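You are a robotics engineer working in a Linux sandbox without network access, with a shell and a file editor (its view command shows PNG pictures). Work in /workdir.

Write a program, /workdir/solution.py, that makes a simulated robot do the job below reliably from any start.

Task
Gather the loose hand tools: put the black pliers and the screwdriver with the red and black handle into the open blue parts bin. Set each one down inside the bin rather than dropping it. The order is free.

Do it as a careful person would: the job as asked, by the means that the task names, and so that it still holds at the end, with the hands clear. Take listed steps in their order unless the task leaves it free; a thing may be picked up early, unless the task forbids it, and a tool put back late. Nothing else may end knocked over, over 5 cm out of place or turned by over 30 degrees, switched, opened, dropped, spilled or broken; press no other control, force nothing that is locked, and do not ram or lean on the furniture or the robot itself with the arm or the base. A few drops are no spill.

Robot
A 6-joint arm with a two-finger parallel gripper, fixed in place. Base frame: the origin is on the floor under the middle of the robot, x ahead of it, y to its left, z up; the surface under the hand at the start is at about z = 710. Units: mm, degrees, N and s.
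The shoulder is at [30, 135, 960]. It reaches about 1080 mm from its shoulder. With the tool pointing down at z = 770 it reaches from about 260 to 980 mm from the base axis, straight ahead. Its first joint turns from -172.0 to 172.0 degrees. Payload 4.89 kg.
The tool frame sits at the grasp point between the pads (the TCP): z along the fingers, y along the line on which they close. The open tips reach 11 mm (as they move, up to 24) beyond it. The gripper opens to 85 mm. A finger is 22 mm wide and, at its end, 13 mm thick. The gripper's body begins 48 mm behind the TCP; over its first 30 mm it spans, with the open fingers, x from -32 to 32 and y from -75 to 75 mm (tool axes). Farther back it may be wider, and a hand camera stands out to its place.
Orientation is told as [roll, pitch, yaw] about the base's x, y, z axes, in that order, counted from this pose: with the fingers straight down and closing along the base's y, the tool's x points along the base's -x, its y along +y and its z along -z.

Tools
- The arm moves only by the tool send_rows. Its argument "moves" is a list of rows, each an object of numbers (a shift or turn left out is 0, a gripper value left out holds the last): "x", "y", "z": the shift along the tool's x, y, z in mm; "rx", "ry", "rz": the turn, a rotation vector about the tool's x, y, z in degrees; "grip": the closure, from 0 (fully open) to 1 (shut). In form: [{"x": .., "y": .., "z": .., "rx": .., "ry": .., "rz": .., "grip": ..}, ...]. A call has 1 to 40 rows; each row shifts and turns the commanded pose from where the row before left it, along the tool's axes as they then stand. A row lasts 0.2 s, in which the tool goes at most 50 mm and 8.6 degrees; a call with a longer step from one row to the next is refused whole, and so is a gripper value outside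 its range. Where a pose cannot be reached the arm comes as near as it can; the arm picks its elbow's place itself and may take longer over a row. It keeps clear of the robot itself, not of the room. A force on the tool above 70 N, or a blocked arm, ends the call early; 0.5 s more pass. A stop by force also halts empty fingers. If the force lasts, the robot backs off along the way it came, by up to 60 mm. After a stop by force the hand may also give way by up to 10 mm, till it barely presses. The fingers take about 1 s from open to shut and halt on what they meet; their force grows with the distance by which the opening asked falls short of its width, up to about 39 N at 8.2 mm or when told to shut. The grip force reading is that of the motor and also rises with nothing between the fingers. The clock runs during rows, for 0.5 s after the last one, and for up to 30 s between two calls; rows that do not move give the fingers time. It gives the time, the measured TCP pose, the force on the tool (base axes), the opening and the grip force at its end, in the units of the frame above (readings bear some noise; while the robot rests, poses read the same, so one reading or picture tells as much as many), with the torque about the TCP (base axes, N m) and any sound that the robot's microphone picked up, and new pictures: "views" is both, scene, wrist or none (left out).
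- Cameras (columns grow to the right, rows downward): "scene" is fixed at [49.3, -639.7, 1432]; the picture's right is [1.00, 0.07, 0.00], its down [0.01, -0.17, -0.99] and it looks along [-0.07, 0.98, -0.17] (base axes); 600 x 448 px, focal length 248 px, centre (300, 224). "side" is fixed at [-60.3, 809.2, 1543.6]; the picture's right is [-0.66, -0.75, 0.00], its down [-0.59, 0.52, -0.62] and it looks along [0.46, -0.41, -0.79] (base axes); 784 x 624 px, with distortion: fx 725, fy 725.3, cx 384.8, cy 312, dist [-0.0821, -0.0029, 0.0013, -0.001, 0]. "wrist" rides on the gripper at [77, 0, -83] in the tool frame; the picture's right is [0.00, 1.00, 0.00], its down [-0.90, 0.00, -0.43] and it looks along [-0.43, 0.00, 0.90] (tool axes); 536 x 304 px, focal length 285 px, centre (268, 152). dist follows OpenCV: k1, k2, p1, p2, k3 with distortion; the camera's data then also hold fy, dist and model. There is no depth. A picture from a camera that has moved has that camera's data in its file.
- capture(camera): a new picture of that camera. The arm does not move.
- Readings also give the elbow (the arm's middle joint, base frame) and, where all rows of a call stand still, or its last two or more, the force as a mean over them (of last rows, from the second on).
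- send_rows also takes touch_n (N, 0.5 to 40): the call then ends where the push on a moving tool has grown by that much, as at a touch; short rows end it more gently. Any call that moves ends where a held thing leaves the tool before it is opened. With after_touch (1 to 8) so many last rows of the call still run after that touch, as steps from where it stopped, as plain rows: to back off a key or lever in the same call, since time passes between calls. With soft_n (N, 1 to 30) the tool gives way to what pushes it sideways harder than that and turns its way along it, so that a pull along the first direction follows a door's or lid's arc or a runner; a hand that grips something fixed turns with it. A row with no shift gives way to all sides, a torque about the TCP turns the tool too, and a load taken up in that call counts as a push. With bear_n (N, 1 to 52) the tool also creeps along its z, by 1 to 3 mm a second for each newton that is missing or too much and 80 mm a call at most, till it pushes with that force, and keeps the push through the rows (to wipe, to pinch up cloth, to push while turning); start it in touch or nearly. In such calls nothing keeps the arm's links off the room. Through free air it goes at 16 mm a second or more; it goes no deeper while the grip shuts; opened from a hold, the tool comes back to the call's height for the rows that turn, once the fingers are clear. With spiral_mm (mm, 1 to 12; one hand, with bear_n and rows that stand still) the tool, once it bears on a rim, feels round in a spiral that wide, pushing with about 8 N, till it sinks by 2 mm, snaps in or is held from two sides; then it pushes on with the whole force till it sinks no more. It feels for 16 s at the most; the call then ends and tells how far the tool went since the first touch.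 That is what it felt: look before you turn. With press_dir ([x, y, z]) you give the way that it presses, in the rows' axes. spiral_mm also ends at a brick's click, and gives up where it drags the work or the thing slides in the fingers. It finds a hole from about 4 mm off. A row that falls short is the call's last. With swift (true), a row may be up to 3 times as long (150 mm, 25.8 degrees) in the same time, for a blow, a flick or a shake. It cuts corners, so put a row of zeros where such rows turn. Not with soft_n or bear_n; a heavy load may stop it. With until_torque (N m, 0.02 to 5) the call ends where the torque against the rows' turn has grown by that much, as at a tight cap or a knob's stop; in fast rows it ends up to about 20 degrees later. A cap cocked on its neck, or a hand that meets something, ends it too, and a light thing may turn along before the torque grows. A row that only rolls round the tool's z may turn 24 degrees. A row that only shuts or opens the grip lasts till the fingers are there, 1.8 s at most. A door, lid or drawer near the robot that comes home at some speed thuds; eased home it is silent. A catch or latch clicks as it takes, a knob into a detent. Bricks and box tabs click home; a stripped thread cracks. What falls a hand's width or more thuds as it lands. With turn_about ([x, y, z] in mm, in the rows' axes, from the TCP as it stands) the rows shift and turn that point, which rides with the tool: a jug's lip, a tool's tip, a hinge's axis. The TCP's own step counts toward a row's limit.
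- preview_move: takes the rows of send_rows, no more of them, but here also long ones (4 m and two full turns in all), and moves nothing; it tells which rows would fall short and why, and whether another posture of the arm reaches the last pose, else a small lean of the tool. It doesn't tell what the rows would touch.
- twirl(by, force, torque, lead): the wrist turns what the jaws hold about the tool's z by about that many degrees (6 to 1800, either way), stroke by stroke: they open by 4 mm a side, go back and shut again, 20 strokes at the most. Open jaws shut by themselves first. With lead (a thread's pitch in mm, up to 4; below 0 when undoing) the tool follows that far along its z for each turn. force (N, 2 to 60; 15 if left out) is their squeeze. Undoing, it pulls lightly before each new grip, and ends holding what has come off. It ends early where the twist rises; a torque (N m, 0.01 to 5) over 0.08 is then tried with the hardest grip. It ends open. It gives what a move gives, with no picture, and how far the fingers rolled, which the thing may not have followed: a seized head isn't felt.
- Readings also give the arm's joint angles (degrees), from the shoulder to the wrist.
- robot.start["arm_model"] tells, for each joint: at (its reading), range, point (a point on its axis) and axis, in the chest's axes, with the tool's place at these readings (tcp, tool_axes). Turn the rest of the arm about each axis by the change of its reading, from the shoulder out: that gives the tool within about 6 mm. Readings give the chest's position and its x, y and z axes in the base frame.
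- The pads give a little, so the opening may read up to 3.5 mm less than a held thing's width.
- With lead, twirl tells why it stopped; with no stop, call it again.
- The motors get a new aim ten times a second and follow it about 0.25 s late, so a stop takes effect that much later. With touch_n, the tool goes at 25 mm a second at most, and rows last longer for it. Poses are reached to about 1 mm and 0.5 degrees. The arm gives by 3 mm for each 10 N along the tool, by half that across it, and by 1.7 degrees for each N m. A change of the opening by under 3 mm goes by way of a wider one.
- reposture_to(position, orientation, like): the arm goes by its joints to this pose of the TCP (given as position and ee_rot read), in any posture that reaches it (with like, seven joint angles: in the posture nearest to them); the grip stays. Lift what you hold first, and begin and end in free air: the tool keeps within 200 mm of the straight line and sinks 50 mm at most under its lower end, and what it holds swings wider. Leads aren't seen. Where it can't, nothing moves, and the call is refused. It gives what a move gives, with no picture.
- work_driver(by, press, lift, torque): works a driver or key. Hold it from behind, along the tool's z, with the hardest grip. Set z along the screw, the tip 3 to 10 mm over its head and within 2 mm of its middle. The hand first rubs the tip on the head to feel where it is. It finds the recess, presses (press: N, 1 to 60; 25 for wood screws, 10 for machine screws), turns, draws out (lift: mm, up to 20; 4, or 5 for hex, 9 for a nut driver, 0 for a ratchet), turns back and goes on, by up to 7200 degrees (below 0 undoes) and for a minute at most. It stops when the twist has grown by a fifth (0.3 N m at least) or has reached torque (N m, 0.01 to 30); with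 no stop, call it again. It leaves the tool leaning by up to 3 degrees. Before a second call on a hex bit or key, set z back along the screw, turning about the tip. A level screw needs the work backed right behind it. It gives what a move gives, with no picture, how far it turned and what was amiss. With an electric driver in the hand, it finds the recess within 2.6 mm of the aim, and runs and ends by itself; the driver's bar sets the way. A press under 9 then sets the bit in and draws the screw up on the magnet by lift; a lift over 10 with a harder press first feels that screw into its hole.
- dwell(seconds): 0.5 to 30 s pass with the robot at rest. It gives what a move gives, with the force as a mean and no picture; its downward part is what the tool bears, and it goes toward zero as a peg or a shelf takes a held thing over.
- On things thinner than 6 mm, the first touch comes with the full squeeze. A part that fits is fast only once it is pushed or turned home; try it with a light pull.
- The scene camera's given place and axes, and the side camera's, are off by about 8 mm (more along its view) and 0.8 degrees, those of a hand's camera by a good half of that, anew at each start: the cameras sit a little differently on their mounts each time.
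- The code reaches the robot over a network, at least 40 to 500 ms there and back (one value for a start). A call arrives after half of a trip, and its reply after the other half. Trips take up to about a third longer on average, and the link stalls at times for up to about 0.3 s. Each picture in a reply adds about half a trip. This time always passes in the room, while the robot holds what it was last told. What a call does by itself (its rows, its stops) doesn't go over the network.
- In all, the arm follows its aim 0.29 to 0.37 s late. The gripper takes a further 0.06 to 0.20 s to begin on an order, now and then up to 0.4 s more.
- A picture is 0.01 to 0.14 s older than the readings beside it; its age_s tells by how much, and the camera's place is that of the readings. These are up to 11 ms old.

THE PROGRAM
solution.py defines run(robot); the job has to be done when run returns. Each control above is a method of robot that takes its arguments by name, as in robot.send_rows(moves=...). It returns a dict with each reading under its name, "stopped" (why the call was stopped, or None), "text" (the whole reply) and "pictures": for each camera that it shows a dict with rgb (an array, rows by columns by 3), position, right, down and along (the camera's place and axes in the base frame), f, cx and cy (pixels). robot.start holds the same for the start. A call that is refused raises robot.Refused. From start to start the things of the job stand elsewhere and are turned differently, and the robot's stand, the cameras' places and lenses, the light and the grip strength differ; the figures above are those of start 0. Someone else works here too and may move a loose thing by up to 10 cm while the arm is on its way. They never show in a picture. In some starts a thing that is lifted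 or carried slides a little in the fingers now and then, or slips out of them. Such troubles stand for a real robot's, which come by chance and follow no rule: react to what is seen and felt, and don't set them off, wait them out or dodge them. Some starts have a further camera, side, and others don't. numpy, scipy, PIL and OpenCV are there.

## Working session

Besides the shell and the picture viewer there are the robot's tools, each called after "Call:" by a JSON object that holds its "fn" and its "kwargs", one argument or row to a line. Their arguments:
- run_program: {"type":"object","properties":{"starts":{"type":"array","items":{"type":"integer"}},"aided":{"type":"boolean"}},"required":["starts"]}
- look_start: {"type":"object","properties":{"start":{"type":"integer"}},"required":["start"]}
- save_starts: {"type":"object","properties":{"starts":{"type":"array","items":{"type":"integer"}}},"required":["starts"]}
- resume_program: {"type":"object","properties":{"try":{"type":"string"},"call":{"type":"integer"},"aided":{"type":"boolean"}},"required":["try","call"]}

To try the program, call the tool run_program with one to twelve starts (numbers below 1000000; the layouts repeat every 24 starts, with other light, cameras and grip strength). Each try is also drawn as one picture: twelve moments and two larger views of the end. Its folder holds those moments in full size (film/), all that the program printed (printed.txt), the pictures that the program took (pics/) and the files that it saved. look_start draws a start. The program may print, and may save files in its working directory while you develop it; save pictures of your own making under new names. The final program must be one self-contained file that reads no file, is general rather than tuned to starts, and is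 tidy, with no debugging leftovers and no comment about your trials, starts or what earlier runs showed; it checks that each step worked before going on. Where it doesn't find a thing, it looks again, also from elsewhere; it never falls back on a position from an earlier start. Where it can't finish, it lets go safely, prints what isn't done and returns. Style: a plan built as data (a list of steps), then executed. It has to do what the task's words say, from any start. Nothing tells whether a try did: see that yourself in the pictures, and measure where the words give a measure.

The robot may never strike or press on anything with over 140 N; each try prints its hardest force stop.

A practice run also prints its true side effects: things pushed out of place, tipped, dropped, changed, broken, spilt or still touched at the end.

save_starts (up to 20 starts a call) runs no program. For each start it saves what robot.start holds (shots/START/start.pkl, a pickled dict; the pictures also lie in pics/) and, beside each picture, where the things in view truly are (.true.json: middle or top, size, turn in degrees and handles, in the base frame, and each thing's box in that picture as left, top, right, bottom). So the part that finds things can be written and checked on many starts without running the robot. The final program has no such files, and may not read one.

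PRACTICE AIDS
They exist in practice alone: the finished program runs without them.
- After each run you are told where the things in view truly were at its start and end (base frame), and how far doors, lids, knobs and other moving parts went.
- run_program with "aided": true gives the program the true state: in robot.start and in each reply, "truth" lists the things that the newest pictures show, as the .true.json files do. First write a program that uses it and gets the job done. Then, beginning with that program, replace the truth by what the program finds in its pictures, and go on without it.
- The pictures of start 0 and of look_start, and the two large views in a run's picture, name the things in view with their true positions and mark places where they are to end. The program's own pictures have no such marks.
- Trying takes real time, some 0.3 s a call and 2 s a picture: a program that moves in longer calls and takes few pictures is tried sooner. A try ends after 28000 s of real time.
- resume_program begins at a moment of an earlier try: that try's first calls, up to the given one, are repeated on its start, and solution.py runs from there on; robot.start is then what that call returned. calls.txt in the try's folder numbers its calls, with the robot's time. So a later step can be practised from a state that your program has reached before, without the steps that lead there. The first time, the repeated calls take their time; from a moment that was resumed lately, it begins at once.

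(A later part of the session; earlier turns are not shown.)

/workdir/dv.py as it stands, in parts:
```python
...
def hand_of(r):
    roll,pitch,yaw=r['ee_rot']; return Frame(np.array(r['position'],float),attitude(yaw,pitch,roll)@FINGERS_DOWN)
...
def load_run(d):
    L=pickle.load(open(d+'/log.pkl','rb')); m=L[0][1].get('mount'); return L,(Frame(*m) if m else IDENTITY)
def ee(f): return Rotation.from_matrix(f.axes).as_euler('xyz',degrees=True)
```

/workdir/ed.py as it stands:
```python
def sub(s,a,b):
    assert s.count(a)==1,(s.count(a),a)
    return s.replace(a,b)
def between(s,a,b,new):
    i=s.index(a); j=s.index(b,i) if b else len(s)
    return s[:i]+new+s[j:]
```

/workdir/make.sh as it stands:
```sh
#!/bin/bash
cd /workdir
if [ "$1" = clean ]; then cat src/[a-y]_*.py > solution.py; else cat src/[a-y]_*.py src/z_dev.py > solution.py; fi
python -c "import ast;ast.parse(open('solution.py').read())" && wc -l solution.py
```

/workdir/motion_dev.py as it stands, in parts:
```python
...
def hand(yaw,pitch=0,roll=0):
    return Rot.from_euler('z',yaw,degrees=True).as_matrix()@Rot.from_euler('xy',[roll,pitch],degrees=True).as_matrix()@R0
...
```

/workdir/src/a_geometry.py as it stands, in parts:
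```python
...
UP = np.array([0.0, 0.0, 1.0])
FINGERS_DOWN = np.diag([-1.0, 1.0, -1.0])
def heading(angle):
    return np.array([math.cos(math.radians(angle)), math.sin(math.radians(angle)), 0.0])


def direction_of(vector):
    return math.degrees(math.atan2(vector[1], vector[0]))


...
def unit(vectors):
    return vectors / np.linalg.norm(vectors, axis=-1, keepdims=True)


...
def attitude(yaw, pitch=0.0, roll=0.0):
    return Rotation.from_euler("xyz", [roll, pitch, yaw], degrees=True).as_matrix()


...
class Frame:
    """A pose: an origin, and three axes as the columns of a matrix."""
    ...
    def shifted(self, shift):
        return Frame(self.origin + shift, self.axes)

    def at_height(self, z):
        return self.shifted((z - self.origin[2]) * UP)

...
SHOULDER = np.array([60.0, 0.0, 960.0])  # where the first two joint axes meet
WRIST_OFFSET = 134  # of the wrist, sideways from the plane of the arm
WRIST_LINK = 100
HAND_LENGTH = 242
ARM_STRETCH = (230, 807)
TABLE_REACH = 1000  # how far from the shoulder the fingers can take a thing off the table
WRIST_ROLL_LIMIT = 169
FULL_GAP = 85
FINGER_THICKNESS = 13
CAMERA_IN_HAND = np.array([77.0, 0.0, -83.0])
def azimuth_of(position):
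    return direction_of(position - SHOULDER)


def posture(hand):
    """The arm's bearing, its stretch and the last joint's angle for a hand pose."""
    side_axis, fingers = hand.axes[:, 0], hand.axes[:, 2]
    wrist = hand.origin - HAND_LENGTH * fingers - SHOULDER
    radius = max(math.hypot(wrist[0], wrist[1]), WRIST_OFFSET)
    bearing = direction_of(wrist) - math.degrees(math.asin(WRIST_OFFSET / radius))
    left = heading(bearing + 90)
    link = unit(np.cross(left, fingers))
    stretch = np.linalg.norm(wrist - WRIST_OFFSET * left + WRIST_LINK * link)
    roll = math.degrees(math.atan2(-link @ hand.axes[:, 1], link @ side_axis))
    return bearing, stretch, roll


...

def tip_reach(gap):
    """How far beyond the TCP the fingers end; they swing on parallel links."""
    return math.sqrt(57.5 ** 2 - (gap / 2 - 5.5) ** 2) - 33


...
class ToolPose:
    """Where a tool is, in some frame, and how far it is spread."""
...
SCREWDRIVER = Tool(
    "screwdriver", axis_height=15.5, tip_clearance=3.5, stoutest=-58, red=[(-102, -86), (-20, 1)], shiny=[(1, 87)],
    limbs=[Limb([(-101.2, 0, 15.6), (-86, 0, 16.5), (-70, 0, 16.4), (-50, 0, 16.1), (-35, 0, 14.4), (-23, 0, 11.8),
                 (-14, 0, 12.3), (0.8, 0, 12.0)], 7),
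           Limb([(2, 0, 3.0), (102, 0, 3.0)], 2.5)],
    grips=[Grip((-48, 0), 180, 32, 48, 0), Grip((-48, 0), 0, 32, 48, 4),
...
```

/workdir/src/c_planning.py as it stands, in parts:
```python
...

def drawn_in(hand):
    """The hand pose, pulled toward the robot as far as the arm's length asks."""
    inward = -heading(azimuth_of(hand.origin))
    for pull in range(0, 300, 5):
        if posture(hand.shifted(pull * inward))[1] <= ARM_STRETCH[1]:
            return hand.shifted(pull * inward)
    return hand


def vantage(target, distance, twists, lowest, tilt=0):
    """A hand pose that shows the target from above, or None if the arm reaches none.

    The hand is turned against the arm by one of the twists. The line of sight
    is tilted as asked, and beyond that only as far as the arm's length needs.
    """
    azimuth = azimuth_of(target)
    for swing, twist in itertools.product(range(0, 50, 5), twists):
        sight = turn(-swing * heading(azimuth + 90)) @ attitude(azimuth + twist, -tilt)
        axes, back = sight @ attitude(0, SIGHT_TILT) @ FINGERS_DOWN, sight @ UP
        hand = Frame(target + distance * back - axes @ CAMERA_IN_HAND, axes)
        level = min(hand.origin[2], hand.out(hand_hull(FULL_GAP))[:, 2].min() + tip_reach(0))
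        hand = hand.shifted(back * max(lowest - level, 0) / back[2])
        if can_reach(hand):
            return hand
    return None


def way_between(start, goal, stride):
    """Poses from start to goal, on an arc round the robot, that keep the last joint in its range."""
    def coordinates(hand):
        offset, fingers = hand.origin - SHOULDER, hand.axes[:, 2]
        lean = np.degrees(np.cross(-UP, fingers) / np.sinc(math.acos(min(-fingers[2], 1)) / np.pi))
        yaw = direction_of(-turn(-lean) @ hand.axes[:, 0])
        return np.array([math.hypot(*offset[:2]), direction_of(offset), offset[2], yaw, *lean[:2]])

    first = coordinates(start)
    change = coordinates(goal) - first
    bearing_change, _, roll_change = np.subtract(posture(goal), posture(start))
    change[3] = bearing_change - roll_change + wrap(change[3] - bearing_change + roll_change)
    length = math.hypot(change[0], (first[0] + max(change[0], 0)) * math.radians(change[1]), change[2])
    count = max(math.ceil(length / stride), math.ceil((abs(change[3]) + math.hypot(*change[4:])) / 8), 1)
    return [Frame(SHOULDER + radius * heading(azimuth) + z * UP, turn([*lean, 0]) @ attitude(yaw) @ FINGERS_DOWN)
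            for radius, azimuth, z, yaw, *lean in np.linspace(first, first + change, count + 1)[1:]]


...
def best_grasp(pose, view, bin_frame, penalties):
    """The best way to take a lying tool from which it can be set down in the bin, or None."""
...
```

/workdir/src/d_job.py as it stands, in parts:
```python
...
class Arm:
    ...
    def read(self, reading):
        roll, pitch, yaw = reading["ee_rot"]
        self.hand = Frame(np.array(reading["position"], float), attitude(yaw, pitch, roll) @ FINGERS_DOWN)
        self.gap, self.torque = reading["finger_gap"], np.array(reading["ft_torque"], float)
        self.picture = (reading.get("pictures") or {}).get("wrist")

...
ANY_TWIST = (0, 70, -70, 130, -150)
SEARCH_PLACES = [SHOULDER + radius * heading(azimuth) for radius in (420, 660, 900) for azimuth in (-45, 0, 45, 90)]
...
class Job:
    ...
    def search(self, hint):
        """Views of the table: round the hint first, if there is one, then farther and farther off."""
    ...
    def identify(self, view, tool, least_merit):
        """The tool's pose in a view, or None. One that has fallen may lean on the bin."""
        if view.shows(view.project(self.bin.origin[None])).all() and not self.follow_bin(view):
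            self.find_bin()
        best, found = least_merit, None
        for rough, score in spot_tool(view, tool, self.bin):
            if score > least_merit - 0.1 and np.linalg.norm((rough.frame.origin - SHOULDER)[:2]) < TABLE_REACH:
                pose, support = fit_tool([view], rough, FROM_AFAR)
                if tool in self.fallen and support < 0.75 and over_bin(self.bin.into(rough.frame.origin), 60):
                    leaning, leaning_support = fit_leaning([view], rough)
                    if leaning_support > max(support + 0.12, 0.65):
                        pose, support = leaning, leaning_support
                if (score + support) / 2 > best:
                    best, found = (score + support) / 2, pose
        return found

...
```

```bash
cd /workdir && cat > /tmp/t.py <<'EOF'
import sys; sys.path.insert(0,'/workdir')
from dv import *
import glob,re
rows=[];bad=[]
for d in sorted(glob.glob('runs/0[012]*')):
    if not os.path.exists(d+'/log.pkl'): continue
    try: L,m=load_run(d)
    except Exception as e: continue
    try:
      for k,(tag,r) in enumerate(L[1:],1):
        if 'joint angles' in r:
            rows.append((r['joint angles'][1],d[5:],k,tag,r['joint angles'],r['position'],r['ee_rot']))
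            if 'out of reach' in r['text']: bad.append((d[5:],k,tag,r['joint angles'],r['position'],r['ee_rot'],r['elbow'],re.search(r'\(row.*',r['text'])[0][:90]))
    except Exception as e: print(d,e)
rows.sort()
for r in rows[:25]: print(r)
for b in bad: print(b)
EOF
python /tmp/t.py | cut -c1-300
```

```text
(-26.7, '020_start90', 390, 'find_tool/search/look_at/travel', [21.3, -26.7, 0.0, 115.9, 97.1, 74.5, 116.5], [297.2, 305.5, 1127.5], [0.3, 17.3, -94.1])
(-26.4, '020_start90', 50, 'find_tool/search/look_at/travel', [21.4, -26.4, 0.0, 115.9, 97.1, 74.7, 117.0], [297.8, 305.8, 1126.3], [-0.1, 17.1, -94.6])
(-26.4, '020_start90', 80, 'find_tool/search/look_at/travel', [21.2, -26.4, 0.0, 115.7, 97.1, 74.7, 116.5], [299.4, 305.2, 1127.7], [0.3, 17.1, -94.1])
(-26.4, '020_start90', 142, 'find_tool/search/look_at/travel', [21.1, -26.4, 0.0, 115.6, 96.6, 74.5, 116.4], [298.4, 304.9, 1128.0], [-0.2, 17.2, -94.4])
(-26.4, '020_start90', 234, 'find_tool/search/look_at/travel', [21.2, -26.4, 0.0, 115.6, 96.6, 74.6, 116.5], [297.9, 304.9, 1127.0], [-0.2, 17.0, -94.3])
(-26.4, '020_start90', 296, 'find_tool/search/look_at/travel', [21.2, -26.4, 0.0, 115.5, 96.7, 74.5, 116.3], [298.5, 305.4, 1128.4], [0.1, 17.2, -94.0])
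(-26.4, '020_start90', 359, 'find_tool/search/look_at/travel', [21.6, -26.4, 0.0, 115.8, 97.3, 74.8, 116.9], [297.9, 306.7, 1127.4], [0.3, 17.1, -94.2])
(-26.2, '020_start90', 202, 'find_tool/search/look_at/travel', [21.4, -26.2, 0.0, 115.6, 96.9, 74.8, 116.4], [298.7, 306.0, 1126.8], [0.1, 16.9, -94.0])
(-26.1, '020_start90', 172, 'find_tool/search/look_at/travel', [21.5, -26.1, 0.0, 115.7, 97.0, 74.6, 116.5], [298.3, 306.7, 1126.1], [-0.1, 17.0, -94.0])
(-26.0, '020_start90', 266, 'find_tool/search/look_at/travel', [21.6, -26.0, 0.0, 115.6, 97.1, 74.8, 116.6], [299.4, 306.7, 1125.8], [0.0, 16.9, -94.1])
(-25.9, '020_start90', 112, 'find_tool/search/look_at/travel', [21.7, -25.9, 0.0, 115.4, 97.1, 74.7, 117.3], [299.1, 308.4, 1127.5], [-0.1, 17.1, -94.5])
(-25.9, '020_start90', 327, 'find_tool/search/look_at/travel', [21.7, -25.9, 0.0, 115.5, 97.4, 74.7, 117.3], [300.7, 308.2, 1127.5], [0.1, 17.1, -94.5])
(-21.0, '009_start7', 43, 'find_tool/search/look_at/travel/rise', [19.6, -21.0, 0.0, 124.7, 91.0, 81.8, -147.3], [260.9, 250.2, 1008.3], [0.1, -15.1, 166.0])
(-16.3, '022_start86', 116, 'reach_for/travel', [51.0, -16.3, 0.0, 122.3, 100.7, 88.3, -146.5], [160.8, 349.2, 1010.0], [1.5, -5.4, -162.6])
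(-16.1, '022_start86', 114, 'reach_for/travel', [52.7, -16.1, 0.0, 122.2, 100.4, 88.6, -135.9], [151.5, 350.9, 1008.9], [2.9, -5.1, -171.6])
(-15.1, '022_start91', 127, 'find_tool/search/look_at/travel/rise', [24.0, -15.1, 0.0, 133.9, 133.4, 57.0, -94.6], [299.8, 397.6, 1009.6], [-19.8, -30.4, 128.3])
(-14.3, '020_start90', 47, 'set_down/line_up/lay/travel/rise', [17.4, -14.3, 0.0, 122.3, 107.8, 90.5, 128.2], [371.0, 235.7, 1008.5], [0.2, -0.4, -110.8])
(-14.2, '020_start91', 119, 'find_tool/search/look_at/travel/rise', [23.6, -14.2, 0.0, 133.1, 132.2, 56.4, -97.5], [303.7, 398.5, 1009.8], [-20.3, -30.2, 130.7])
(-13.4, '016_start77', 1, 'find_bin/search/look_at/travel/rise', [19.9, -13.4, 0.0, 121.5, 108.0, 90.0, 19.9], [366.1, 253.5, 1010.0], [0.0, 0.0, 0.0])
(-13.0, '012_start51', 37, 'find_tool/search/look_at/travel/rise', [25.3, -13.0, 0.0, 121.4, 108.6, 89.9, 104.8], [343.2, 282.6, 1008.4], [0.1, 0.1, -79.5])
(-13.0, '022_start91', 137, 'set_down/line_up/lay/travel/rise', [26.9, -13.0, 0.0, 130.3, 128.9, 60.0, -103.6], [295.0, 404.8, 1008.5], [-20.0, -25.4, 138.1])
(-12.9, '016_start76', 1, 'find_bin/search/look_at/travel/rise', [25.1, -12.9, 0.0, 121.1, 108.1, 90.0, 25.1], [344.7, 281.5, 1009.9], [0.0, 0.0, 0.1])
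(-12.3, '013_start52', 34, 'find_tool/search/look_at/travel/rise', [27.3, -12.3, 0.0, 120.8, 108.6, 89.9, -113.9], [337.5, 294.6, 1009.2], [-0.1, 0.0, 141.2])
(-12.3, '022_start91', 116, 'choose_grasp/find_tool/search/look_at/travel/rise', [43.3, -12.3, 0.0, 128.0, 134.4, 83.2, -20.0], [264.6, 416.3, 1009.1], [-0.3, -19.8, 64.5])
(-12.2, '016_start76', 77, 'find_tool/search/look_at/travel/rise', [27.5, -12.2, 0.0, 120.8, 108.6, 90.0, -114.1], [336.9, 295.1, 1008.3], [0.0, 0.0, 141.6])
('008_start1', 58, 'find_tool/search/look_at/travel', [90.8, -10.2, 0.0, 97.5, 89.3, 99.5, -85.9], [-39.9, 423.2, 1161.1], [-2.7, 9.3, 176.3], [55.3, -73.5, 1379.2], "(row 19: the arm would meet the robot's body; short by 11.0 mm and 1.0 degrees)")
('008_start1', 208, 'find_tool/search/look_at/travel', [88.7, -10.8, 0.0, 97.1, 88.5, 98.9, -86.7], [-26.9, 422.7, 1167.3], [-2.7, 8.8, 175.1], [51.2, -78.0, 1380.1], "(row 19: the arm would meet the robot's body; short by 27.0 mm and 4.0 degrees)")
('008_start1', 239, 'find_tool/search/look_at/travel', [90.4, -10.3, 0.0, 96.5, 88.3, 99.4, -86.2], [-37.2, 423.1, 1169.1], [-2.7, 9.2, 176.1], [50.6, -74.3, 1379.9], "(row 19: the arm would meet the robot's body; short by 13.0 mm and 2.0 degrees)")
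('008_start1', 270, 'find_tool/search/look_at/travel', [90.1, -10.3, 0.0, 96.9, 88.7, 99.1, -86.4], [-36.4, 423.7, 1166.2], [-2.7, 8.9, 176.1], [53.6, -75.7, 1377.6], "(row 19: the arm would meet the robot's body; short by 17.0 mm and 2.0 degrees)")
('008_start1', 301, 'find_tool/search/look_at/travel', [90.0, -10.4, 0.0, 97.0, 88.8, 99.1, -86.5], [-35.6, 423.7, 1166.8], [-2.9, 9.0, 176.1], [55.3, -77.7, 1378.2], "(row 19: the arm would meet the robot's body; short by 17.0 mm and 2.0 degrees)")
('008_start1', 332, 'find_tool/search/look_at/travel', [89.4, -10.6, 0.0, 97.0, 88.4, 98.9, -86.5], [-32.4, 422.6, 1167.1], [-2.6, 8.8, 175.5], [51.3, -75.6, 1378.3], "(row 19: the arm would meet the robot's body; short by 19.0 mm and 2.0 degrees)")
('008_start1', 363, 'find_tool/search/look_at/travel', [89.4, -10.7, 0.0, 97.3, 89.0, 98.8, -86.6], [-32.3, 423.3, 1165.5], [-2.9, 8.7, 175.6], [52.4, -77.5, 1377.8], "(row 19: the arm would meet the robot's body; short by 24.0 mm and 3.0 degrees)")
('008_start5', 81, 'find_tool/search/look_at/travel', [95.8, -8.6, 0.0, 95.1, 85.8, 102.7, -84.5], [-63.7, 414.3, 1166.1], [-0.4, 12.7, -179.7], [59.4, -62.7, 1381.2], "(row 11: the arm would meet the robot's body; short by 22.0 mm and 3.0 degrees)")
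('008_start5', 109, 'find_tool/search/look_at/travel', [95.2, -8.7, 0.0, 95.3, 86.0, 102.1, -84.2], [-61.7, 415.1, 1166.4], [-0.7, 12.1, 179.3], [57.5, -64.6, 1383.9], "(row 11: the arm would meet the robot's body; short by 25.0 mm and 3.0 degrees)")
('008_start5', 145, 'find_tool/search/look_at/travel', [95.0, -9.0, 0.0, 96.2, 86.6, 102.6, -84.3], [-57.7, 413.6, 1161.5], [-0.6, 12.6, 179.3], [58.9, -67.8, 1381.3], "(row 11: the arm would meet the robot's body; short by 6.0 mm and 1.0 degrees)")
('008_start5', 175, 'find_tool/search/look_at/travel', [94.4, -9.2, 0.0, 95.8, 86.1, 102.5, -84.8], [-53.8, 413.7, 1165.1], [-0.6, 12.5, 179.2], [58.5, -68.1, 1379.3], "(row 11: the arm would meet the robot's body; short by 7.0 mm and 1.0 degrees)")
('008_start5', 205, 'find_tool/search/look_at/travel', [96.4, -8.6, 0.0, 95.2, 86.1, 102.4, -84.3], [-68.9, 413.7, 1166.5], [-0.8, 12.4, -179.3], [59.9, -63.4, 1382.0], "(row 11: the arm would meet the robot's body; short by 20.0 mm and 3.0 degrees)")
('008_start5', 232, 'find_tool/search/look_at/travel', [96.5, -8.6, 0.0, 95.3, 86.0, 102.4, -84.1], [-69.6, 412.9, 1165.1], [-0.5, 12.4, -179.4], [60.2, -62.9, 1380.1], "(row 11: the arm would meet the robot's body; short by 18.0 mm and 3.0 degrees)")
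('008_start5', 259, 'find_tool/search/look_at/travel', [94.9, -8.9, 0.0, 95.5, 85.9, 102.3, -84.7], [-58.2, 413.9, 1165.9], [-0.5, 12.3, 179.6], [56.7, -66.3, 1385.2], "(row 11: the arm would meet the robot's body; short by 24.0 mm and 3.0 degrees)")
('008_start5', 286, 'find_tool/search/look_at/travel', [95.2, -8.9, 0.0, 95.2, 85.7, 102.4, -84.2], [-60.4, 413.8, 1167.3], [-0.6, 12.4, 179.4], [58.6, -67.2, 1379.3], "(row 11: the arm would meet the robot's body; short by 27.0 mm and 4.0 degrees)")
('008_start5', 313, 'find_tool/search/look_at/travel', [94.0, -9.3, 0.0, 96.4, 86.6, 102.5, -85.1], [-50.2, 414.0, 1162.6], [-0.6, 12.5, 179.0], [55.7, -71.0, 1381.0], "(row 11: the arm would meet the robot's body; short by 33.0 mm and 5.0 degrees)")
('008_start5', 340, 'find_tool/search/look_at/travel', [96.2, -8.6, 0.0, 95.2, 85.8, 102.3, -83.9], [-68.1, 413.2, 1165.4], [-0.5, 12.3, -179.8], [58.4, -65.5, 1379.9], "(row 12: the arm would meet the robot's body; short by 34.0 mm and 5.0 degrees)")
('008_start5', 367, 'find_tool/search/look_at/travel', [95.3, -8.7, 0.0, 95.6, 86.0, 102.3, -84.6], [-60.9, 413.9, 1163.2], [-0.2, 12.4, 180.0], [59.8, -64.4, 1379.2], "(row 12: the arm would meet the robot's body; short by 39.0 mm and 5.0 degrees)")
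('008_start8', 66, 'find_tool/search/look_at/travel', [95.9, -8.7, 0.0, 95.2, 85.7, 102.7, -83.7], [-63.6, 413.6, 1166.6], [-0.7, 12.7, 179.5], [61.7, -63.7, 1379.6], "(row 11: the arm would meet the robot's body; short by 25.0 mm and 3.0 degrees)")
('008_start8', 119, 'find_tool/search/look_at/travel', [95.7, -8.6, 0.0, 95.1, 85.6, 102.4, -84.4], [-64.1, 413.7, 1166.5], [-0.4, 12.4, -179.8], [59.3, -64.0, 1380.1], "(row 11: the arm would meet the robot's body; short by 21.0 mm and 3.0 degrees)")
('008_start8', 152, 'find_tool/search/look_at/travel', [97.1, -8.2, 0.0, 94.7, 85.8, 102.7, -83.7], [-73.6, 414.3, 1167.7], [-0.7, 12.7, -179.1], [60.0, -61.7, 1382.3], "(row 11: the arm would meet the robot's body; short by 15.0 mm and 2.0 degrees)")
('008_start8', 193, 'find_tool/search/look_at/travel', [94.2, -9.2, 0.0, 95.4, 85.8, 102.1, -84.4], [-53.5, 414.2, 1167.6], [-0.7, 12.1, 178.6], [57.0, -67.8, 1378.6], "(row 11: the arm would meet the robot's body; short by 32.0 mm and 4.0 degrees)")
('008_start8', 228, 'find_tool/search/look_at/travel', [96.6, -8.3, 0.0, 94.7, 85.7, 102.3, -84.2], [-71.4, 414.4, 1167.0], [-0.5, 12.3, -179.1], [60.8, -64.3, 1378.4], "(row 11: the arm would meet the robot's body; short by 14.0 mm and 2.0 degrees)")
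('008_start8', 262, 'find_tool/search/look_at/travel', [94.4, -9.2, 0.0, 95.5, 85.8, 102.6, -83.9], [-53.3, 413.7, 1167.8], [-0.9, 12.6, 178.2], [58.6, -69.3, 1381.7], "(row 11: the arm would meet the robot's body; short by 31.0 mm and 5.0 degrees)")
('008_start8', 292, 'find_tool/search/look_at/travel', [95.4, -8.8, 0.0, 94.4, 84.8, 102.0, -84.4], [-63.2, 412.8, 1172.1], [-0.4, 12.0, 179.9], [56.7, -63.4, 1376.8], "(row 11: the arm would meet the robot's body; short by 24.0 mm and 3.0 degrees)")
('008_start8', 321, 'find_tool/search/look_at/travel', [95.6, -8.7, 0.0, 95.3, 86.0, 102.7, -84.4], [-61.9, 414.7, 1165.9], [-0.7, 12.7, 180.0], [56.9, -68.5, 1378.6], "(row 11: the arm would meet the robot's body; short by 22.0 mm and 3.0 degrees)")
('008_start8', 350, 'find_tool/search/look_at/travel', [98.1, -7.9, 0.0, 94.7, 86.2, 102.4, -84.0], [-82.0, 414.5, 1165.6], [-0.7, 12.4, -177.9], [58.9, -60.1, 1381.9], "(row 12: the arm would meet the robot's body; short by 18.0 mm and 2.0 degrees)")
('016_start81', 29, 'recover/recover/put_back/carry', [34.4, 77.1, 0.0, 1.4, 78.5, 88.5, -20.3], [721.6, 623.1, 890.3], [1.4, -0.4, 54.7], [399.9, 241.7, 1056.4], '(row 1: joint 3 at its end (1 is at the shoulder); short by 14.0 mm and 1.0 degrees)')
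('016_start81', 34, 'recover/recover/put_back/carry', [34.4, 77.4, 0.0, 1.1, 79.1, 89.2, -20.5], [726.4, 622.0, 889.3], [0.6, -0.8, 54.9], [395.8, 238.5, 1054.0], '(row 1: joint 3 at its end (1 is at the shoulder); short by 9.0 mm and 0.0 degrees)')
('022_start86', 114, 'reach_for/travel', [52.7, -16.1, 0.0, 122.2, 100.4, 88.6, -135.9], [151.5, 350.9, 1008.9], [2.9, -5.1, -171.6], [-16.2, -88.7, 1367.9], "(row 18: the arm would meet the robot's body; short by 6.0 mm and 7.0 degrees)")
('022_start86', 116, 'reach_for/travel', [51.0, -16.3, 0.0, 122.3, 100.7, 88.3, -146.5], [160.8, 349.2, 1010.0], [1.5, -5.4, -162.6], [-20.0, -85.8, 1364.2], "(row 19: the arm would meet the robot's body; short by 4.0 mm and 7.0 degrees)")
```

View /workdir/start0/pics/000_scene.png

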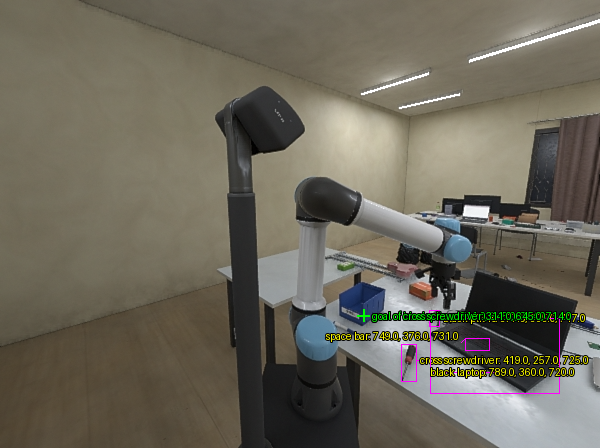

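```bash
cd /workdir && cat > /tmp/e.py <<'EOF'
import sys; sys.path.insert(0,'/workdir')
from ed import *
p='src/a_geometry.py'; s=open(p).read()
s=sub(s,'''WRIST_OFFSET = 134''','''UPPER_ARM, FOREARM = 425, 392
WRIST_OFFSET = 134''')
s=sub(s,'''WRIST_ROLL_LIMIT = 169
''','''WRIST_ROLL_LIMIT = 169
ELBOW_LIMIT = -50  # the y beyond which the elbow meets the mast on the robot's right
''')
s=between(s,'def posture(hand):','def tip_reach','''Posture = collections.namedtuple("Posture", "bearing stretch roll elbow_y")


def posture(hand):
    """The arm's bearing, its stretch, the last joint's angle and the elbow's y for a hand pose."""
    side_axis, fingers = hand.axes[:, 0], hand.axes[:, 2]
    wrist = hand.origin - HAND_LENGTH * fingers - SHOULDER
    radius = max(math.hypot(wrist[0], wrist[1]), WRIST_OFFSET)
    bearing = direction_of(wrist) - math.degrees(math.asin(WRIST_OFFSET / radius))
    forward, left = heading(bearing), heading(bearing + 90)
    link = unit(np.cross(left, fingers))
    span = wrist - WRIST_OFFSET * left + WRIST_LINK * link
    stretch = np.linalg.norm(span)
    bend = math.acos(min((UPPER_ARM ** 2 + stretch ** 2 - FOREARM ** 2) / (2 * UPPER_ARM * stretch), 1))
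    elbow = UPPER_ARM * math.cos(math.atan2(span[2], span @ forward) + bend) * forward
    roll = math.degrees(math.atan2(-link @ hand.axes[:, 1], link @ side_axis))
    return Posture(bearing, stretch, roll, elbow[1])


def can_reach(hand):
    _, stretch, roll, elbow_y = posture(hand)
    return ARM_STRETCH[0] <= stretch <= ARM_STRETCH[1] and abs(roll) <= WRIST_ROLL_LIMIT and elbow_y >= ELBOW_LIMIT


''')
open(p,'w').write(s)

p='src/c_planning.py'; s=open(p).read()
s=between(s,'def drawn_in(','def vantage','''def within_reach(hand):
    """The hand pose, moved toward the robot or away from it as far as the arm asks."""
    outward = heading(azimuth_of(hand.origin))
    for shift in sorted(range(-300, 150, 5), key=abs):
        arm = posture(hand.shifted(shift * outward))
        if arm.stretch <= ARM_STRETCH[1] and arm.elbow_y >= ELBOW_LIMIT:
            return hand.shifted(shift * outward)
    return hand


''')
s=sub(s,'bearing_change, _, roll_change = np','bearing_change, _, roll_change, _ = np')
open(p,'w').write(s)
p='src/d_job.py'; s=open(p).read()
s=s.replace('drawn_in(','within_reach(')
s=sub(s,'if tool in self.fallen and support < 0.75 and over_bin','if tool in self.fallen and support < 0.86 and over_bin')
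s=sub(s,'max(support + 0.12, 0.65)','max(support + 0.1, 0.65)')
open(p,'w').write(s)
EOF
python /tmp/e.py && cat > /tmp/t.py <<'EOF'
import sys; sys.path.insert(0,'/workdir')
from dv import *
import glob,re
E=[]
for d in sorted(glob.glob('runs/0[012]*')):
    if not os.path.exists(d+'/log.pkl') or d<'runs/008': continue
    L,m=load_run(d)
    for k,(tag,r) in enumerate(L[1:],1):
        if 'elbow' in r: E.append((posture(hand_of(r)).elbow_y,r['elbow'][1],'robot\'s body' in r['text']))
E=np.array(E); n=E[:,1]<50
print(len(E),n.sum(),np.percentile((E[:,0]-E[:,1])[n],[0,5,50,95,100]), np.sort(E[E[:,2]>0,0])[::-1][:8], (E[E[:,2]==0,0]<-50).sum())
h=Frame(np.array([151.5,350.9,1010]),attitude(-171,-5)@FINGERS_DOWN); print(within_reach(h).origin,can_reach(h.at_height(888)))
for pl in SEARCH_PLACES:
    for tw in ((0,),(80,)):
        v=vantage(np.append(pl[:2],710),560,tw,1010); print(pl[:2].round(),tw,v and (v.origin.round(),ee(v*Frame(np.zeros(3),FINGERS_DOWN)).round(),round(posture(v).elbow_y)))
EOF
python /tmp/t.py
```

```text
8945 1621 [-11.3  -8.6  -5.1   0.4   5.9] [-57.9 -60.1 -60.9 -62.8 -62.8 -63.  -63.6 -63.6] 380
[ 167.9  413.8 1010. ] True
[ 357. -297.] (0,) (array([ 392., -332., 1168.]), array([ -0.,  17., -45.]), -33)
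[ 357. -297.] (80,) (array([ 397., -269., 1168.]), array([ 0., 17., 35.]), 40)
[480.   0.] (0,) (array([ 529.,    0., 1168.]), array([ 0., 17.,  0.]), -9)
[480.   0.] (80,) (array([ 489.,   49., 1168.]), array([ 0., 17., 80.]), 2)
[357. 297.] (0,) (array([ 392.,  332., 1168.]), array([ 0., 17., 45.]), 19)
[357. 297.] (80,) (array([ 329.,  337., 1168.]), array([  0.,  17., 125.]), -37)
[ 60. 420.] (0,) (array([  60.,  469., 1168.]), array([-0., 17., 90.]), 37)
[ 60. 420.] (80,) None
[ 527. -467.] (0,) (array([ 449., -389., 1157.]), array([  0.,  -3., -45.]), -24)
[ 527. -467.] (80,) (array([ 511., -382., 1163.]), array([-10.,  15.,  32.]), -48)
[720.   0.] (0,) (array([ 729.,    0., 1171.]), array([-0., 12., -0.]), -44)
[720.   0.] (80,) (array([ 729.,   49., 1168.]), array([ 0., 17., 80.]), -4)
[527. 467.] (0,) (array([ 533.,  473., 1171.]), array([-0., 12., 45.]), 132)
[527. 467.] (80,) (array([ 498.,  507., 1168.]), array([  0.,  17., 125.]), 132)
[ 60. 660.] (0,) (array([  60.,  669., 1171.]), array([ 0., 12., 90.]), 230)
[ 60. 660.] (80,) (array([  11.,  669., 1168.]), array([  0.,  17., 170.]), 191)
[ 696. -636.] (0,) (array([ 492., -432., 1069.]), array([ -0., -28., -45.]), -23)
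[ 696. -636.] (80,) (array([ 527., -398., 1066.]), array([-40.,   7.,  26.]), -34)
[960.   0.] (0,) (array([ 811.,    0., 1146.]), array([-0., -8., -0.]), -40)
[960.   0.] (80,) (array([ 850.,   49., 1155.]), array([-15.,  14.,  76.]), -5)
[696. 636.] (0,) (array([ 618.,  558., 1157.]), array([-0., -3., 45.]), 169)
[696. 636.] (80,) (array([ 584.,  593., 1155.]), array([-15.,  14., 121.]), 176)
[ 60. 900.] (0,) (array([  60.,  790., 1157.]), array([ 0., -3., 90.]), 291)
[ 60. 900.] (80,) (array([  11.,  790., 1155.]), array([-15.,  14., 166.]), 254)
```

```bash
cd /workdir && cat > /tmp/e.py <<'EOF'
import sys; sys.path.insert(0,'/workdir')
from ed import *
p='src/a_geometry.py'; s=open(p).read()
s=sub(s,'''ELBOW_LIMIT = -50  # the y beyond which the elbow meets the mast on the robot's right
''','''MAST, MAST_BERTH = (20, -200), 165  # the elbow stays so far from the mast on the robot's right
''')
s=sub(s,'"bearing stretch roll elbow_y"','"bearing stretch roll elbow_room"')
s=sub(s,"the last joint's angle and the elbow's y for","the last joint's angle and the elbow's room for")
s=sub(s,'elbow = UPPER_ARM *','elbow = SHOULDER + UPPER_ARM *')
s=sub(s,'Posture(bearing, stretch, roll, elbow[1])','Posture(bearing, stretch, roll, math.dist(elbow[:2], MAST) - MAST_BERTH)')
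s=sub(s,'_, stretch, roll, elbow_y = posture','_, stretch, roll, elbow_room = posture')
s=sub(s,'elbow_y >= ELBOW_LIMIT','elbow_room > 0')
open(p,'w').write(s)
p='src/c_planning.py'; s=open(p).read()
s=sub(s,'arm.elbow_y >= ELBOW_LIMIT','arm.elbow_room > 0')
open(p,'w').write(s)
EOF
python /tmp/e.py && sed -i 's/elbow_y/elbow_room/g; s/<-50/<0/' /tmp/t.py && python /tmp/t.py
```

```text
8945 1621 [ 25.3  29.2  41.7 244.1 293.9] [-14.9 -17.3 -18.2 -19.9 -20.1 -20.2 -20.7 -20.9] 176
[ 171.7  428.3 1010. ] False
[ 357. -297.] (0,) (array([ 392., -332., 1168.]), array([ -0.,  17., -45.]), 13)
[ 357. -297.] (80,) (array([ 397., -269., 1168.]), array([ 0., 17., 35.]), 75)
[480.   0.] (0,) (array([ 529.,    0., 1168.]), array([ 0., 17.,  0.]), 40)
[480.   0.] (80,) (array([ 489.,   49., 1168.]), array([ 0., 17., 80.]), 38)
[357. 297.] (0,) (array([ 392.,  332., 1168.]), array([ 0., 17., 45.]), 66)
[357. 297.] (80,) (array([ 218.,  226., 1143.]), array([-20.,  13., 120.]), 15)
[ 60. 420.] (0,) (array([  60.,  469., 1168.]), array([-0., 17., 90.]), 77)
[ 60. 420.] (80,) (array([  11.,  198., 1111.]), array([-30.,  10., 163.]), 18)
[ 527. -467.] (0,) (array([ 533., -473., 1171.]), array([  0.,  12., -45.]), 7)
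[ 527. -467.] (80,) (array([ 567., -438., 1168.]), array([ 0., 17., 35.]), 18)
[720.   0.] (0,) (array([ 729.,    0., 1171.]), array([-0., 12., -0.]), 147)
[720.   0.] (80,) (array([ 729.,   49., 1168.]), array([ 0., 17., 80.]), 138)
[527. 467.] (0,) (array([ 533.,  473., 1171.]), array([-0., 12., 45.]), 240)
[527. 467.] (80,) (array([ 498.,  507., 1168.]), array([  0.,  17., 125.]), 212)
[ 60. 660.] (0,) (array([  60.,  669., 1171.]), array([ 0., 12., 90.]), 273)
[ 60. 660.] (80,) (array([  11.,  669., 1168.]), array([  0.,  17., 170.]), 229)
[ 696. -636.] (0,) (array([ 618., -558., 1157.]), array([  0.,  -3., -45.]), 49)
[ 696. -636.] (80,) (array([ 653., -524., 1155.]), array([-15.,  14.,  31.]), 51)
[960.   0.] (0,) (array([ 850.,    0., 1157.]), array([-0., -3., -0.]), 198)
[960.   0.] (80,) (array([ 850.,   49., 1155.]), array([-15.,  14.,  76.]), 187)
[696. 636.] (0,) (array([ 618.,  558., 1157.]), array([-0., -3., 45.]), 299)
[696. 636.] (80,) (array([ 584.,  593., 1155.]), array([-15.,  14., 121.]), 272)
[ 60. 900.] (0,) (array([  60.,  790., 1157.]), array([ 0., -3., 90.]), 334)
[ 60. 900.] (80,) (array([  11.,  790., 1155.]), array([-15.,  14., 166.]), 291)
```

```bash
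cd /workdir && cat > /tmp/e.py <<'EOF'
import sys; sys.path.insert(0,'/workdir')
from ed import *
p='src/a_geometry.py'; s=open(p).read()
s=sub(s,'''MAST, MAST_BERTH = (20, -200), 165  # the elbow stays so far from the mast on the robot's right
''','''MAST, MAST_BERTH = (20, -200), 155  # the elbow stays so far ahead or left of the mast on the robot's right
''')
s=sub(s,'math.dist(elbow[:2], MAST) - MAST_BERTH','np.linalg.norm(np.maximum(elbow[:2] - MAST, 0)) - MAST_BERTH')
open(p,'w').write(s)
EOF
python /tmp/e.py && cat >> /tmp/t.py <<'EOF'
for d in sorted(glob.glob('runs/0[012]*')):
    if not os.path.exists(d+'/log.pkl') or d<'runs/009' or d.startswith('runs/020_start90'): continue
    L,m=load_run(d)
    for k,(tag,r) in enumerate(L[1:],1):
        if 'elbow' in r and posture(hand_of(r)).elbow_room<0: print(d,k,tag,r['position'],r['ee_rot'],r['elbow'],round(posture(hand_of(r)).elbow_room))
EOF
python /tmp/t.py
```

```text
8945 1621 [ 34.8  38.5  51.5 254.1 299.1] [ -4.9  -7.3  -8.2  -9.9 -10.1 -10.2 -10.7 -10.9] 101
[ 169.2  418.6 1010. ] False
[ 357. -297.] (0,) (array([ 392., -332., 1168.]), array([ -0.,  17., -45.]), 23)
[ 357. -297.] (80,) (array([ 397., -269., 1168.]), array([ 0., 17., 35.]), 85)
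[480.   0.] (0,) (array([ 529.,    0., 1168.]), array([ 0., 17.,  0.]), 50)
[480.   0.] (80,) (array([ 489.,   49., 1168.]), array([ 0., 17., 80.]), 47)
[357. 297.] (0,) (array([ 392.,  332., 1168.]), array([ 0., 17., 45.]), 76)
[357. 297.] (80,) (array([ 329.,  337., 1168.]), array([  0.,  17., 125.]), 8)
[ 60. 420.] (0,) (array([  60.,  469., 1168.]), array([-0., 17., 90.]), 87)
[ 60. 420.] (80,) None
[ 527. -467.] (0,) (array([ 533., -473., 1171.]), array([  0.,  12., -45.]), 17)
[ 527. -467.] (80,) (array([ 567., -438., 1168.]), array([ 0., 17., 35.]), 28)
[720.   0.] (0,) (array([ 729.,    0., 1171.]), array([-0., 12., -0.]), 157)
[720.   0.] (80,) (array([ 729.,   49., 1168.]), array([ 0., 17., 80.]), 148)
[527. 467.] (0,) (array([ 533.,  473., 1171.]), array([-0., 12., 45.]), 250)
[527. 467.] (80,) (array([ 498.,  507., 1168.]), array([  0.,  17., 125.]), 222)
[ 60. 660.] (0,) (array([  60.,  669., 1171.]), array([ 0., 12., 90.]), 283)
[ 60. 660.] (80,) (array([  11.,  669., 1168.]), array([  0.,  17., 170.]), 239)
[ 696. -636.] (0,) (array([ 618., -558., 1157.]), array([  0.,  -3., -45.]), 54)
[ 696. -636.] (80,) (array([ 653., -524., 1155.]), array([-15.,  14.,  31.]), 61)
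[960.   0.] (0,) (array([ 850.,    0., 1157.]), array([-0., -3., -0.]), 208)
[960.   0.] (80,) (array([ 850.,   49., 1155.]), array([-15.,  14.,  76.]), 197)
[696. 636.] (0,) (array([ 618.,  558., 1157.]), array([-0., -3., 45.]), 309)
[696. 636.] (80,) (array([ 584.,  593., 1155.]), array([-15.,  14., 121.]), 282)
[ 60. 900.] (0,) (array([  60.,  790., 1157.]), array([ 0., -3., 90.]), 344)
[ 60. 900.] (80,) (array([  11.,  790., 1155.]), array([-15.,  14., 166.]), 301)
runs/009_start7 43 find_tool/search/look_at/travel/rise [260.9, 250.2, 1008.3] [0.1, -15.1, 166.0] [-86.3, -44.4, 1357.9] -6
runs/012_start65 1 find_bin/search/look_at/travel/rise [56.1, 436.6, 1009.9] [0.0, 0.0, 0.0] [36.4, -49.6, 1380.7] -5
runs/016_start75 106 find_tool/search/look_at/travel [10.7, 431.6, 1168.0] [-0.1, 17.1, 169.8] [51.5, -51.6, 1382.0] -2
runs/017_start85 1 find_bin/search/look_at/travel/rise [26.8, 433.4, 1008.3] [0.0, 0.0, 0.0] [38.4, -55.3, 1380.4] -7
runs/018_start85 1 find_bin/search/look_at/travel/rise [27.0, 433.8, 1008.2] [0.0, 0.0, 0.0] [38.4, -54.3, 1380.4] -6
runs/018_start85 67 find_tool/search/look_at/travel [13.2, 426.9, 1167.7] [-0.2, 17.1, 170.2] [49.9, -59.7, 1379.7] -8
runs/018_start85 97 find_tool/search/look_at/travel [11.8, 429.3, 1166.7] [-0.1, 17.1, 170.3] [48.4, -53.1, 1382.3] -5
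runs/018_start85 127 find_tool/search/look_at/travel [14.1, 426.3, 1166.6] [-0.1, 17.2, 170.1] [51.0, -57.6, 1378.0] -8
runs/018_start85 158 find_tool/search/look_at/travel [13.6, 427.0, 1169.8] [0.0, 16.9, 169.8] [49.3, -57.1, 1380.6] -7
runs/018_start85 189 find_tool/search/look_at/travel [11.6, 428.9, 1169.6] [-0.3, 17.2, 169.9] [49.2, -52.0, 1381.9] -5
runs/018_start85 219 find_tool/search/look_at/travel [10.6, 428.6, 1164.6] [-0.1, 17.0, 170.2] [50.7, -56.3, 1381.1] -6
runs/018_start85 248 find_tool/search/look_at/travel [11.5, 426.6, 1168.4] [-0.1, 16.9, 169.9] [52.5, -55.9, 1381.9] -7
runs/018_start85 278 find_tool/search/look_at/travel [9.5, 428.4, 1167.4] [0.0, 17.3, 170.0] [51.3, -53.4, 1383.7] -4
runs/019_start88 62 find_tool/search/look_at/travel/rise [86.3, 434.7, 1011.3] [0.0, 0.0, -177.8] [34.8, -48.6, 1382.0] -6
runs/019_start88 69 find_tool/search/look_at/travel/rise [89.1, 435.5, 1010.9] [0.1, 0.0, -177.8] [33.0, -45.6, 1382.5] -4
runs/019_start88 76 find_tool/search/look_at/travel/rise [104.3, 435.3, 1011.3] [0.0, -0.1, -178.0] [32.9, -45.8, 1381.2] -3
runs/019_start88 83 find_tool/search/look_at/travel/rise [72.5, 435.9, 1011.8] [0.1, 0.0, -177.8] [35.5, -50.5, 1380.9] -6
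runs/019_start88 90 find_tool/search/look_at/travel/rise [86.9, 436.3, 1011.5] [0.2, 0.1, -178.0] [33.7, -47.1, 1382.8] -4
runs/019_start88 97 find_tool/search/look_at/travel/rise [73.0, 433.2, 1013.4] [0.0, 0.2, -177.6] [33.7, -51.5, 1382.7] -9
runs/020_start87 75 find_tool/search/look_at/travel [12.9, 426.6, 1171.6] [0.0, 17.1, 170.2] [49.0, -54.8, 1379.6] -7
runs/020_start87 108 find_tool/search/look_at/travel [10.7, 428.1, 1169.3] [0.0, 17.2, 169.6] [52.0, -51.9, 1380.0] -4
runs/020_start87 141 find_tool/search/look_at/travel [13.7, 426.5, 1169.3] [-0.3, 16.8, 170.1] [51.9, -59.8, 1380.6] -9
runs/020_start87 172 find_tool/search/look_at/travel [11.4, 428.4, 1167.6] [-0.1, 17.2, 170.1] [49.9, -55.8, 1384.3] -5
runs/020_start87 205 find_tool/search/look_at/travel [13.3, 428.8, 1171.0] [0.1, 17.2, 169.9] [50.3, -51.5, 1384.0] -4
runs/020_start87 253 find_tool/search/look_at/travel [13.7, 428.4, 1165.6] [-0.3, 16.9, 169.9] [51.6, -53.8, 1380.8] -7
runs/020_start87 293 find_tool/search/look_at/travel [13.3, 424.4, 1170.5] [-0.2, 17.1, 170.0] [53.3, -59.4, 1383.4] -10
runs/020_start87 325 find_tool/search/look_at/travel [15.5, 431.8, 1169.2] [-0.4, 16.8, 169.9] [52.6, -55.4, 1379.0] -5
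runs/020_start87 375 set_down/line_up/lay/travel/rise [239.3, 398.6, 1013.3] [0.1, 4.8, -121.4] [2.4, -47.7, 1380.2] -9
runs/020_start87 573 find_tool/search/look_at/travel [11.7, 429.0, 1165.9] [0.2, 17.0, 170.2] [50.8, -55.0, 1382.0] -4
runs/020_start87 606 find_tool/search/look_at/travel [12.7, 427.3, 1167.6] [-0.2, 16.8, 170.1] [52.8, -53.2, 1382.5] -8
runs/020_start87 638 find_tool/search/look_at/travel [11.8, 429.6, 1171.0] [-0.2, 16.9, 170.2] [53.5, -53.7, 1380.5] -5
runs/020_start87 707 find_tool/search/look_at/travel [16.2, 428.9, 1169.2] [-0.1, 17.0, 170.2] [48.9, -56.6, 1382.4] -7
runs/020_start87 737 find_tool/search/look_at/travel [10.2, 431.3, 1169.1] [0.0, 17.0, 170.2] [50.3, -54.0, 1382.7] -2
runs/020_start87 769 find_tool/search/look_at/travel [10.2, 428.9, 1168.1] [0.1, 16.9, 170.2] [51.4, -53.7, 1381.2] -4
runs/020_start87 801 find_tool/search/look_at/travel [12.4, 431.6, 1166.3] [-0.3, 17.1, 169.7] [51.7, -54.3, 1384.2] -3
runs/020_start87 832 find_tool/search/look_at/travel [11.8, 427.1, 1169.3] [-0.2, 16.9, 169.8] [53.3, -58.0, 1380.9] -7
runs/020_start87 866 find_tool/search/look_at/travel [11.4, 431.4, 1172.5] [0.1, 17.0, 170.1] [50.7, -52.2, 1382.2] -2
runs/020_start87 900 find_tool/search/look_at/travel [8.3, 426.2, 1164.5] [-0.2, 16.8, 169.9] [50.1, -60.5, 1380.5] -8
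runs/020_start87 934 find_tool/search/look_at/travel [12.3, 430.1, 1167.0] [0.1, 17.0, 170.3] [52.5, -52.9, 1383.0] -4
runs/020_start91 82 set_down/line_up/lay/let_go/rise [279.1, 423.8, 1010.2] [-32.1, 20.5, 155.0] [13.0, -46.9, 1380.2] -7
runs/020_start91 87 set_down/line_up/shove/rise [276.6, 393.0, 1009.5] [-9.9, 0.1, 167.3] [-3.4, -42.0, 1377.5] -5
runs/020_start91 94 choose_grasp/find_tool/search/look_at/travel/rise [270.2, 419.5, 1009.5] [-0.4, -19.9, 65.9] [-6.0, -50.2, 1375.0] -12
runs/020_start91 108 choose_grasp/find_tool/search/look_at/travel/rise [269.1, 419.0, 1009.1] [-0.2, -19.9, 65.7] [-7.2, -52.5, 1378.5] -13
runs/022_start86 114 reach_for/travel [151.5, 350.9, 1008.9] [2.9, -5.1, -171.6] [-16.2, -88.7, 1367.9] -49
runs/022_start86 116 reach_for/travel [160.8, 349.2, 1010.0] [1.5, -5.4, -162.6] [-20.0, -85.8, 1364.2] -48
runs/022_start91 104 set_down/line_up/lay/let_go/rise [279.4, 422.3, 1009.7] [-31.9, 20.4, 154.2] [11.2, -50.1, 1380.4] -8
runs/022_start91 109 set_down/line_up/shove/rise [277.2, 391.5, 1008.4] [-9.9, 0.2, 166.7] [-1.8, -43.4, 1381.3] -6
runs/022_start91 116 choose_grasp/find_tool/search/look_at/travel/rise [264.6, 416.3, 1009.1] [-0.3, -19.8, 64.5] [-9.9, -57.9, 1373.1] -17
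```

```bash
cd /workdir && cat > /tmp/e.py <<'EOF'
import sys; sys.path.insert(0,'/workdir')
from ed import *
p='src/c_planning.py'; s=open(p).read()
s=sub(s,'itertools.product(range(0, 50, 5), twists)','itertools.product(sorted(range(-20, 50, 5), key=abs), twists)')
s=sub(s,"only as far as the arm's length needs.","only as far as the arm's reach needs.")
open(p,'w').write(s)
EOF
python /tmp/e.py && cat > /tmp/t.py <<'EOF'
import sys; sys.path.insert(0,'/workdir')
from dv import *
for pl in SEARCH_PLACES[:4]:
    for tw in ((0,),(80,)):
        v=vantage(np.append(pl[:2],710),560,tw,1010); print(pl[:2].round(),tw,v and (v.origin.round(),ee(v*Frame(np.zeros(3),FINGERS_DOWN)).round(),round(posture(v).elbow_room)))
for r in (260,300,350,400):
  for az in (0,45,90):
    v=vantage(SHOULDER*[1,1,0]+r*heading(az)+710*UP,400,ANY_TWIST,1010); print(r,az,v and (v.origin.round(),ee(v*Frame(np.zeros(3),FINGERS_DOWN)).round(),round(posture(v).elbow_room)))
# graspability of a screwdriver near the robot
b=Frame(np.array([300,700,710.]),attitude(-100))
class V:
    def hide_tool(s,p): pass
import builtins
g=globals(); 
import dv; dv.clutter_under=lambda *a:0
for r in (300,350,400):
  for az in (30,60,80):
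    out=[]
    for yaw in range(0,360,45):
        q=ToolPose(SCREWDRIVER,Frame(SHOULDER*[1,1,0]+r*heading(az)+725.5*UP,attitude(yaw)))
        x=dv.best_grasp(q,V(),b,collections.defaultdict(float)); out.append(x and round(x.cost))
    print(r,az,out)
EOF
python /tmp/t.py
```

```text
[ 357. -297.] (0,) (array([ 392., -332., 1168.]), array([ -0.,  17., -45.]), 23)
[ 357. -297.] (80,) (array([ 397., -269., 1168.]), array([ 0., 17., 35.]), 85)
[480.   0.] (0,) (array([ 529.,    0., 1168.]), array([ 0., 17.,  0.]), 50)
[480.   0.] (80,) (array([ 489.,   49., 1168.]), array([ 0., 17., 80.]), 47)
[357. 297.] (0,) (array([ 392.,  332., 1168.]), array([ 0., 17., 45.]), 76)
[357. 297.] (80,) (array([ 329.,  337., 1168.]), array([  0.,  17., 125.]), 8)
[ 60. 420.] (0,) (array([  60.,  469., 1168.]), array([-0., 17., 90.]), 87)
[ 60. 420.] (80,) (array([  11.,  468., 1166.]), array([  5.,  18., 172.]), 55)
260 0 (array([ 369.,    0., 1010.]), array([ 0., 17.,  0.]), 87)
260 45 (array([ 289.,  163., 1010.]), array([  0.,  17., -25.]), 46)
260 90 (array([  85.,  191., 1010.]), array([  3.,  21., -59.]), 245)
300 0 (array([ 409.,    0., 1010.]), array([ 0., 17.,  0.]), 69)
300 45 (array([ 307.,  247., 1010.]), array([ 0., 17., 45.]), 12)
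300 90 (array([  60.,  376., 1010.]), array([ 0., 22., 90.]), 28)
350 0 (array([ 459.,    0., 1010.]), array([ 0., 17.,  0.]), 52)
350 45 (array([ 342.,  282., 1010.]), array([ 0., 17., 45.]), 37)
350 90 (array([  60.,  399., 1010.]), array([-0., 17., 90.]), 29)
400 0 (array([ 509.,    0., 1010.]), array([ 0., 17.,  0.]), 49)
400 45 (array([ 378.,  318., 1010.]), array([ 0., 17., 45.]), 71)
400 90 (array([  60.,  449., 1010.]), array([-0., 17., 90.]), 81)
300 30 [8, 4, 7, 3, 1, 1, 2, 6]
300 60 [5, 6, 5, 6, 2, 1, 2, 4]
300 80 [9, 9, 5, 7, 4, 2, 2, 3]
350 30 [4, 2, 2, 0, 0, 0, 0, 2]
350 60 [3, 6, 2, 2, 0, 0, 0, 0]
350 80 [4, 5, 3, 3, 2, 0, 0, 0]
400 30 [0, 1, 0, 0, 0, 0, 0, 0]
400 60 [0, 5, 0, 0, 0, 0, 0, 0]
400 80 [0, 1, 2, 0, 0, 0, 0, 0]
```

```bash
cd /workdir && cat > /tmp/e.py <<'EOF'
import sys; sys.path.insert(0,'/workdir')
from ed import *
p='src/a_geometry.py'; s=open(p).read()
s=sub(s,'''TABLE_REACH = 1000  # how far from the shoulder the fingers can take a thing off the table
''','''NEAREST, FARTHEST = 270, 1000  # how far from the first joint's axis the fingers can work
''')
s=sub(s,'''Posture = coll''','''def range_of(position):
    return math.dist(position[:2], SHOULDER[:2])


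Posture = coll''')
s=between(s,'def can_reach','def tip_reach','''def can_reach(hand):
    arm = posture(hand)
    return (ARM_STRETCH[0] <= arm.stretch <= ARM_STRETCH[1] and abs(arm.roll) <= WRIST_ROLL_LIMIT
            and arm.elbow_room > 0 and range_of(hand.origin) > NEAREST)


''')
open(p,'w').write(s)
p='src/d_job.py'; s=open(p).read()
s=sub(s,'np.linalg.norm((rough.frame.origin - SHOULDER)[:2]) < TABLE_REACH','range_of(rough.frame.origin) < FARTHEST')
open(p,'w').write(s)
EOF
python /tmp/e.py && python /tmp/t.py | sed -n 9,30p; ./make.sh && cat fault2.py >> solution.py
```

```text
260 0 (array([ 369.,    0., 1010.]), array([ 0., 17.,  0.]), 87)
260 45 (array([ 289.,  163., 1010.]), array([  0.,  17., -25.]), 46)
260 90 (array([  60.,  363., 1010.]), array([-0., 27., 90.]), 38)
300 0 (array([ 409.,    0., 1010.]), array([ 0., 17.,  0.]), 69)
300 45 (array([ 307.,  247., 1010.]), array([ 0., 17., 45.]), 12)
300 90 (array([  60.,  376., 1010.]), array([ 0., 22., 90.]), 28)
350 0 (array([ 459.,    0., 1010.]), array([ 0., 17.,  0.]), 52)
350 45 (array([ 342.,  282., 1010.]), array([ 0., 17., 45.]), 37)
350 90 (array([  60.,  399., 1010.]), array([-0., 17., 90.]), 29)
400 0 (array([ 509.,    0., 1010.]), array([ 0., 17.,  0.]), 49)
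400 45 (array([ 378.,  318., 1010.]), array([ 0., 17., 45.]), 71)
400 90 (array([  60.,  449., 1010.]), array([-0., 17., 90.]), 81)
300 30 [10, 8, 7, 3, 1, 1, 2, 6]
300 60 [5, 11, 9, 6, 2, 1, 2, 4]
300 80 [9, 9, 10, 7, 4, 2, 2, 3]
350 30 [4, 2, 2, 0, 0, 0, 0, 2]
350 60 [3, 6, 2, 2, 0, 0, 0, 0]
350 80 [4, 5, 3, 3, 2, 0, 0, 0]
400 30 [0, 1, 0, 0, 0, 0, 0, 0]
400 60 [0, 5, 0, 0, 0, 0, 0, 0]
400 80 [0, 1, 2, 0, 0, 0, 0, 0]
1413 solution.py
```

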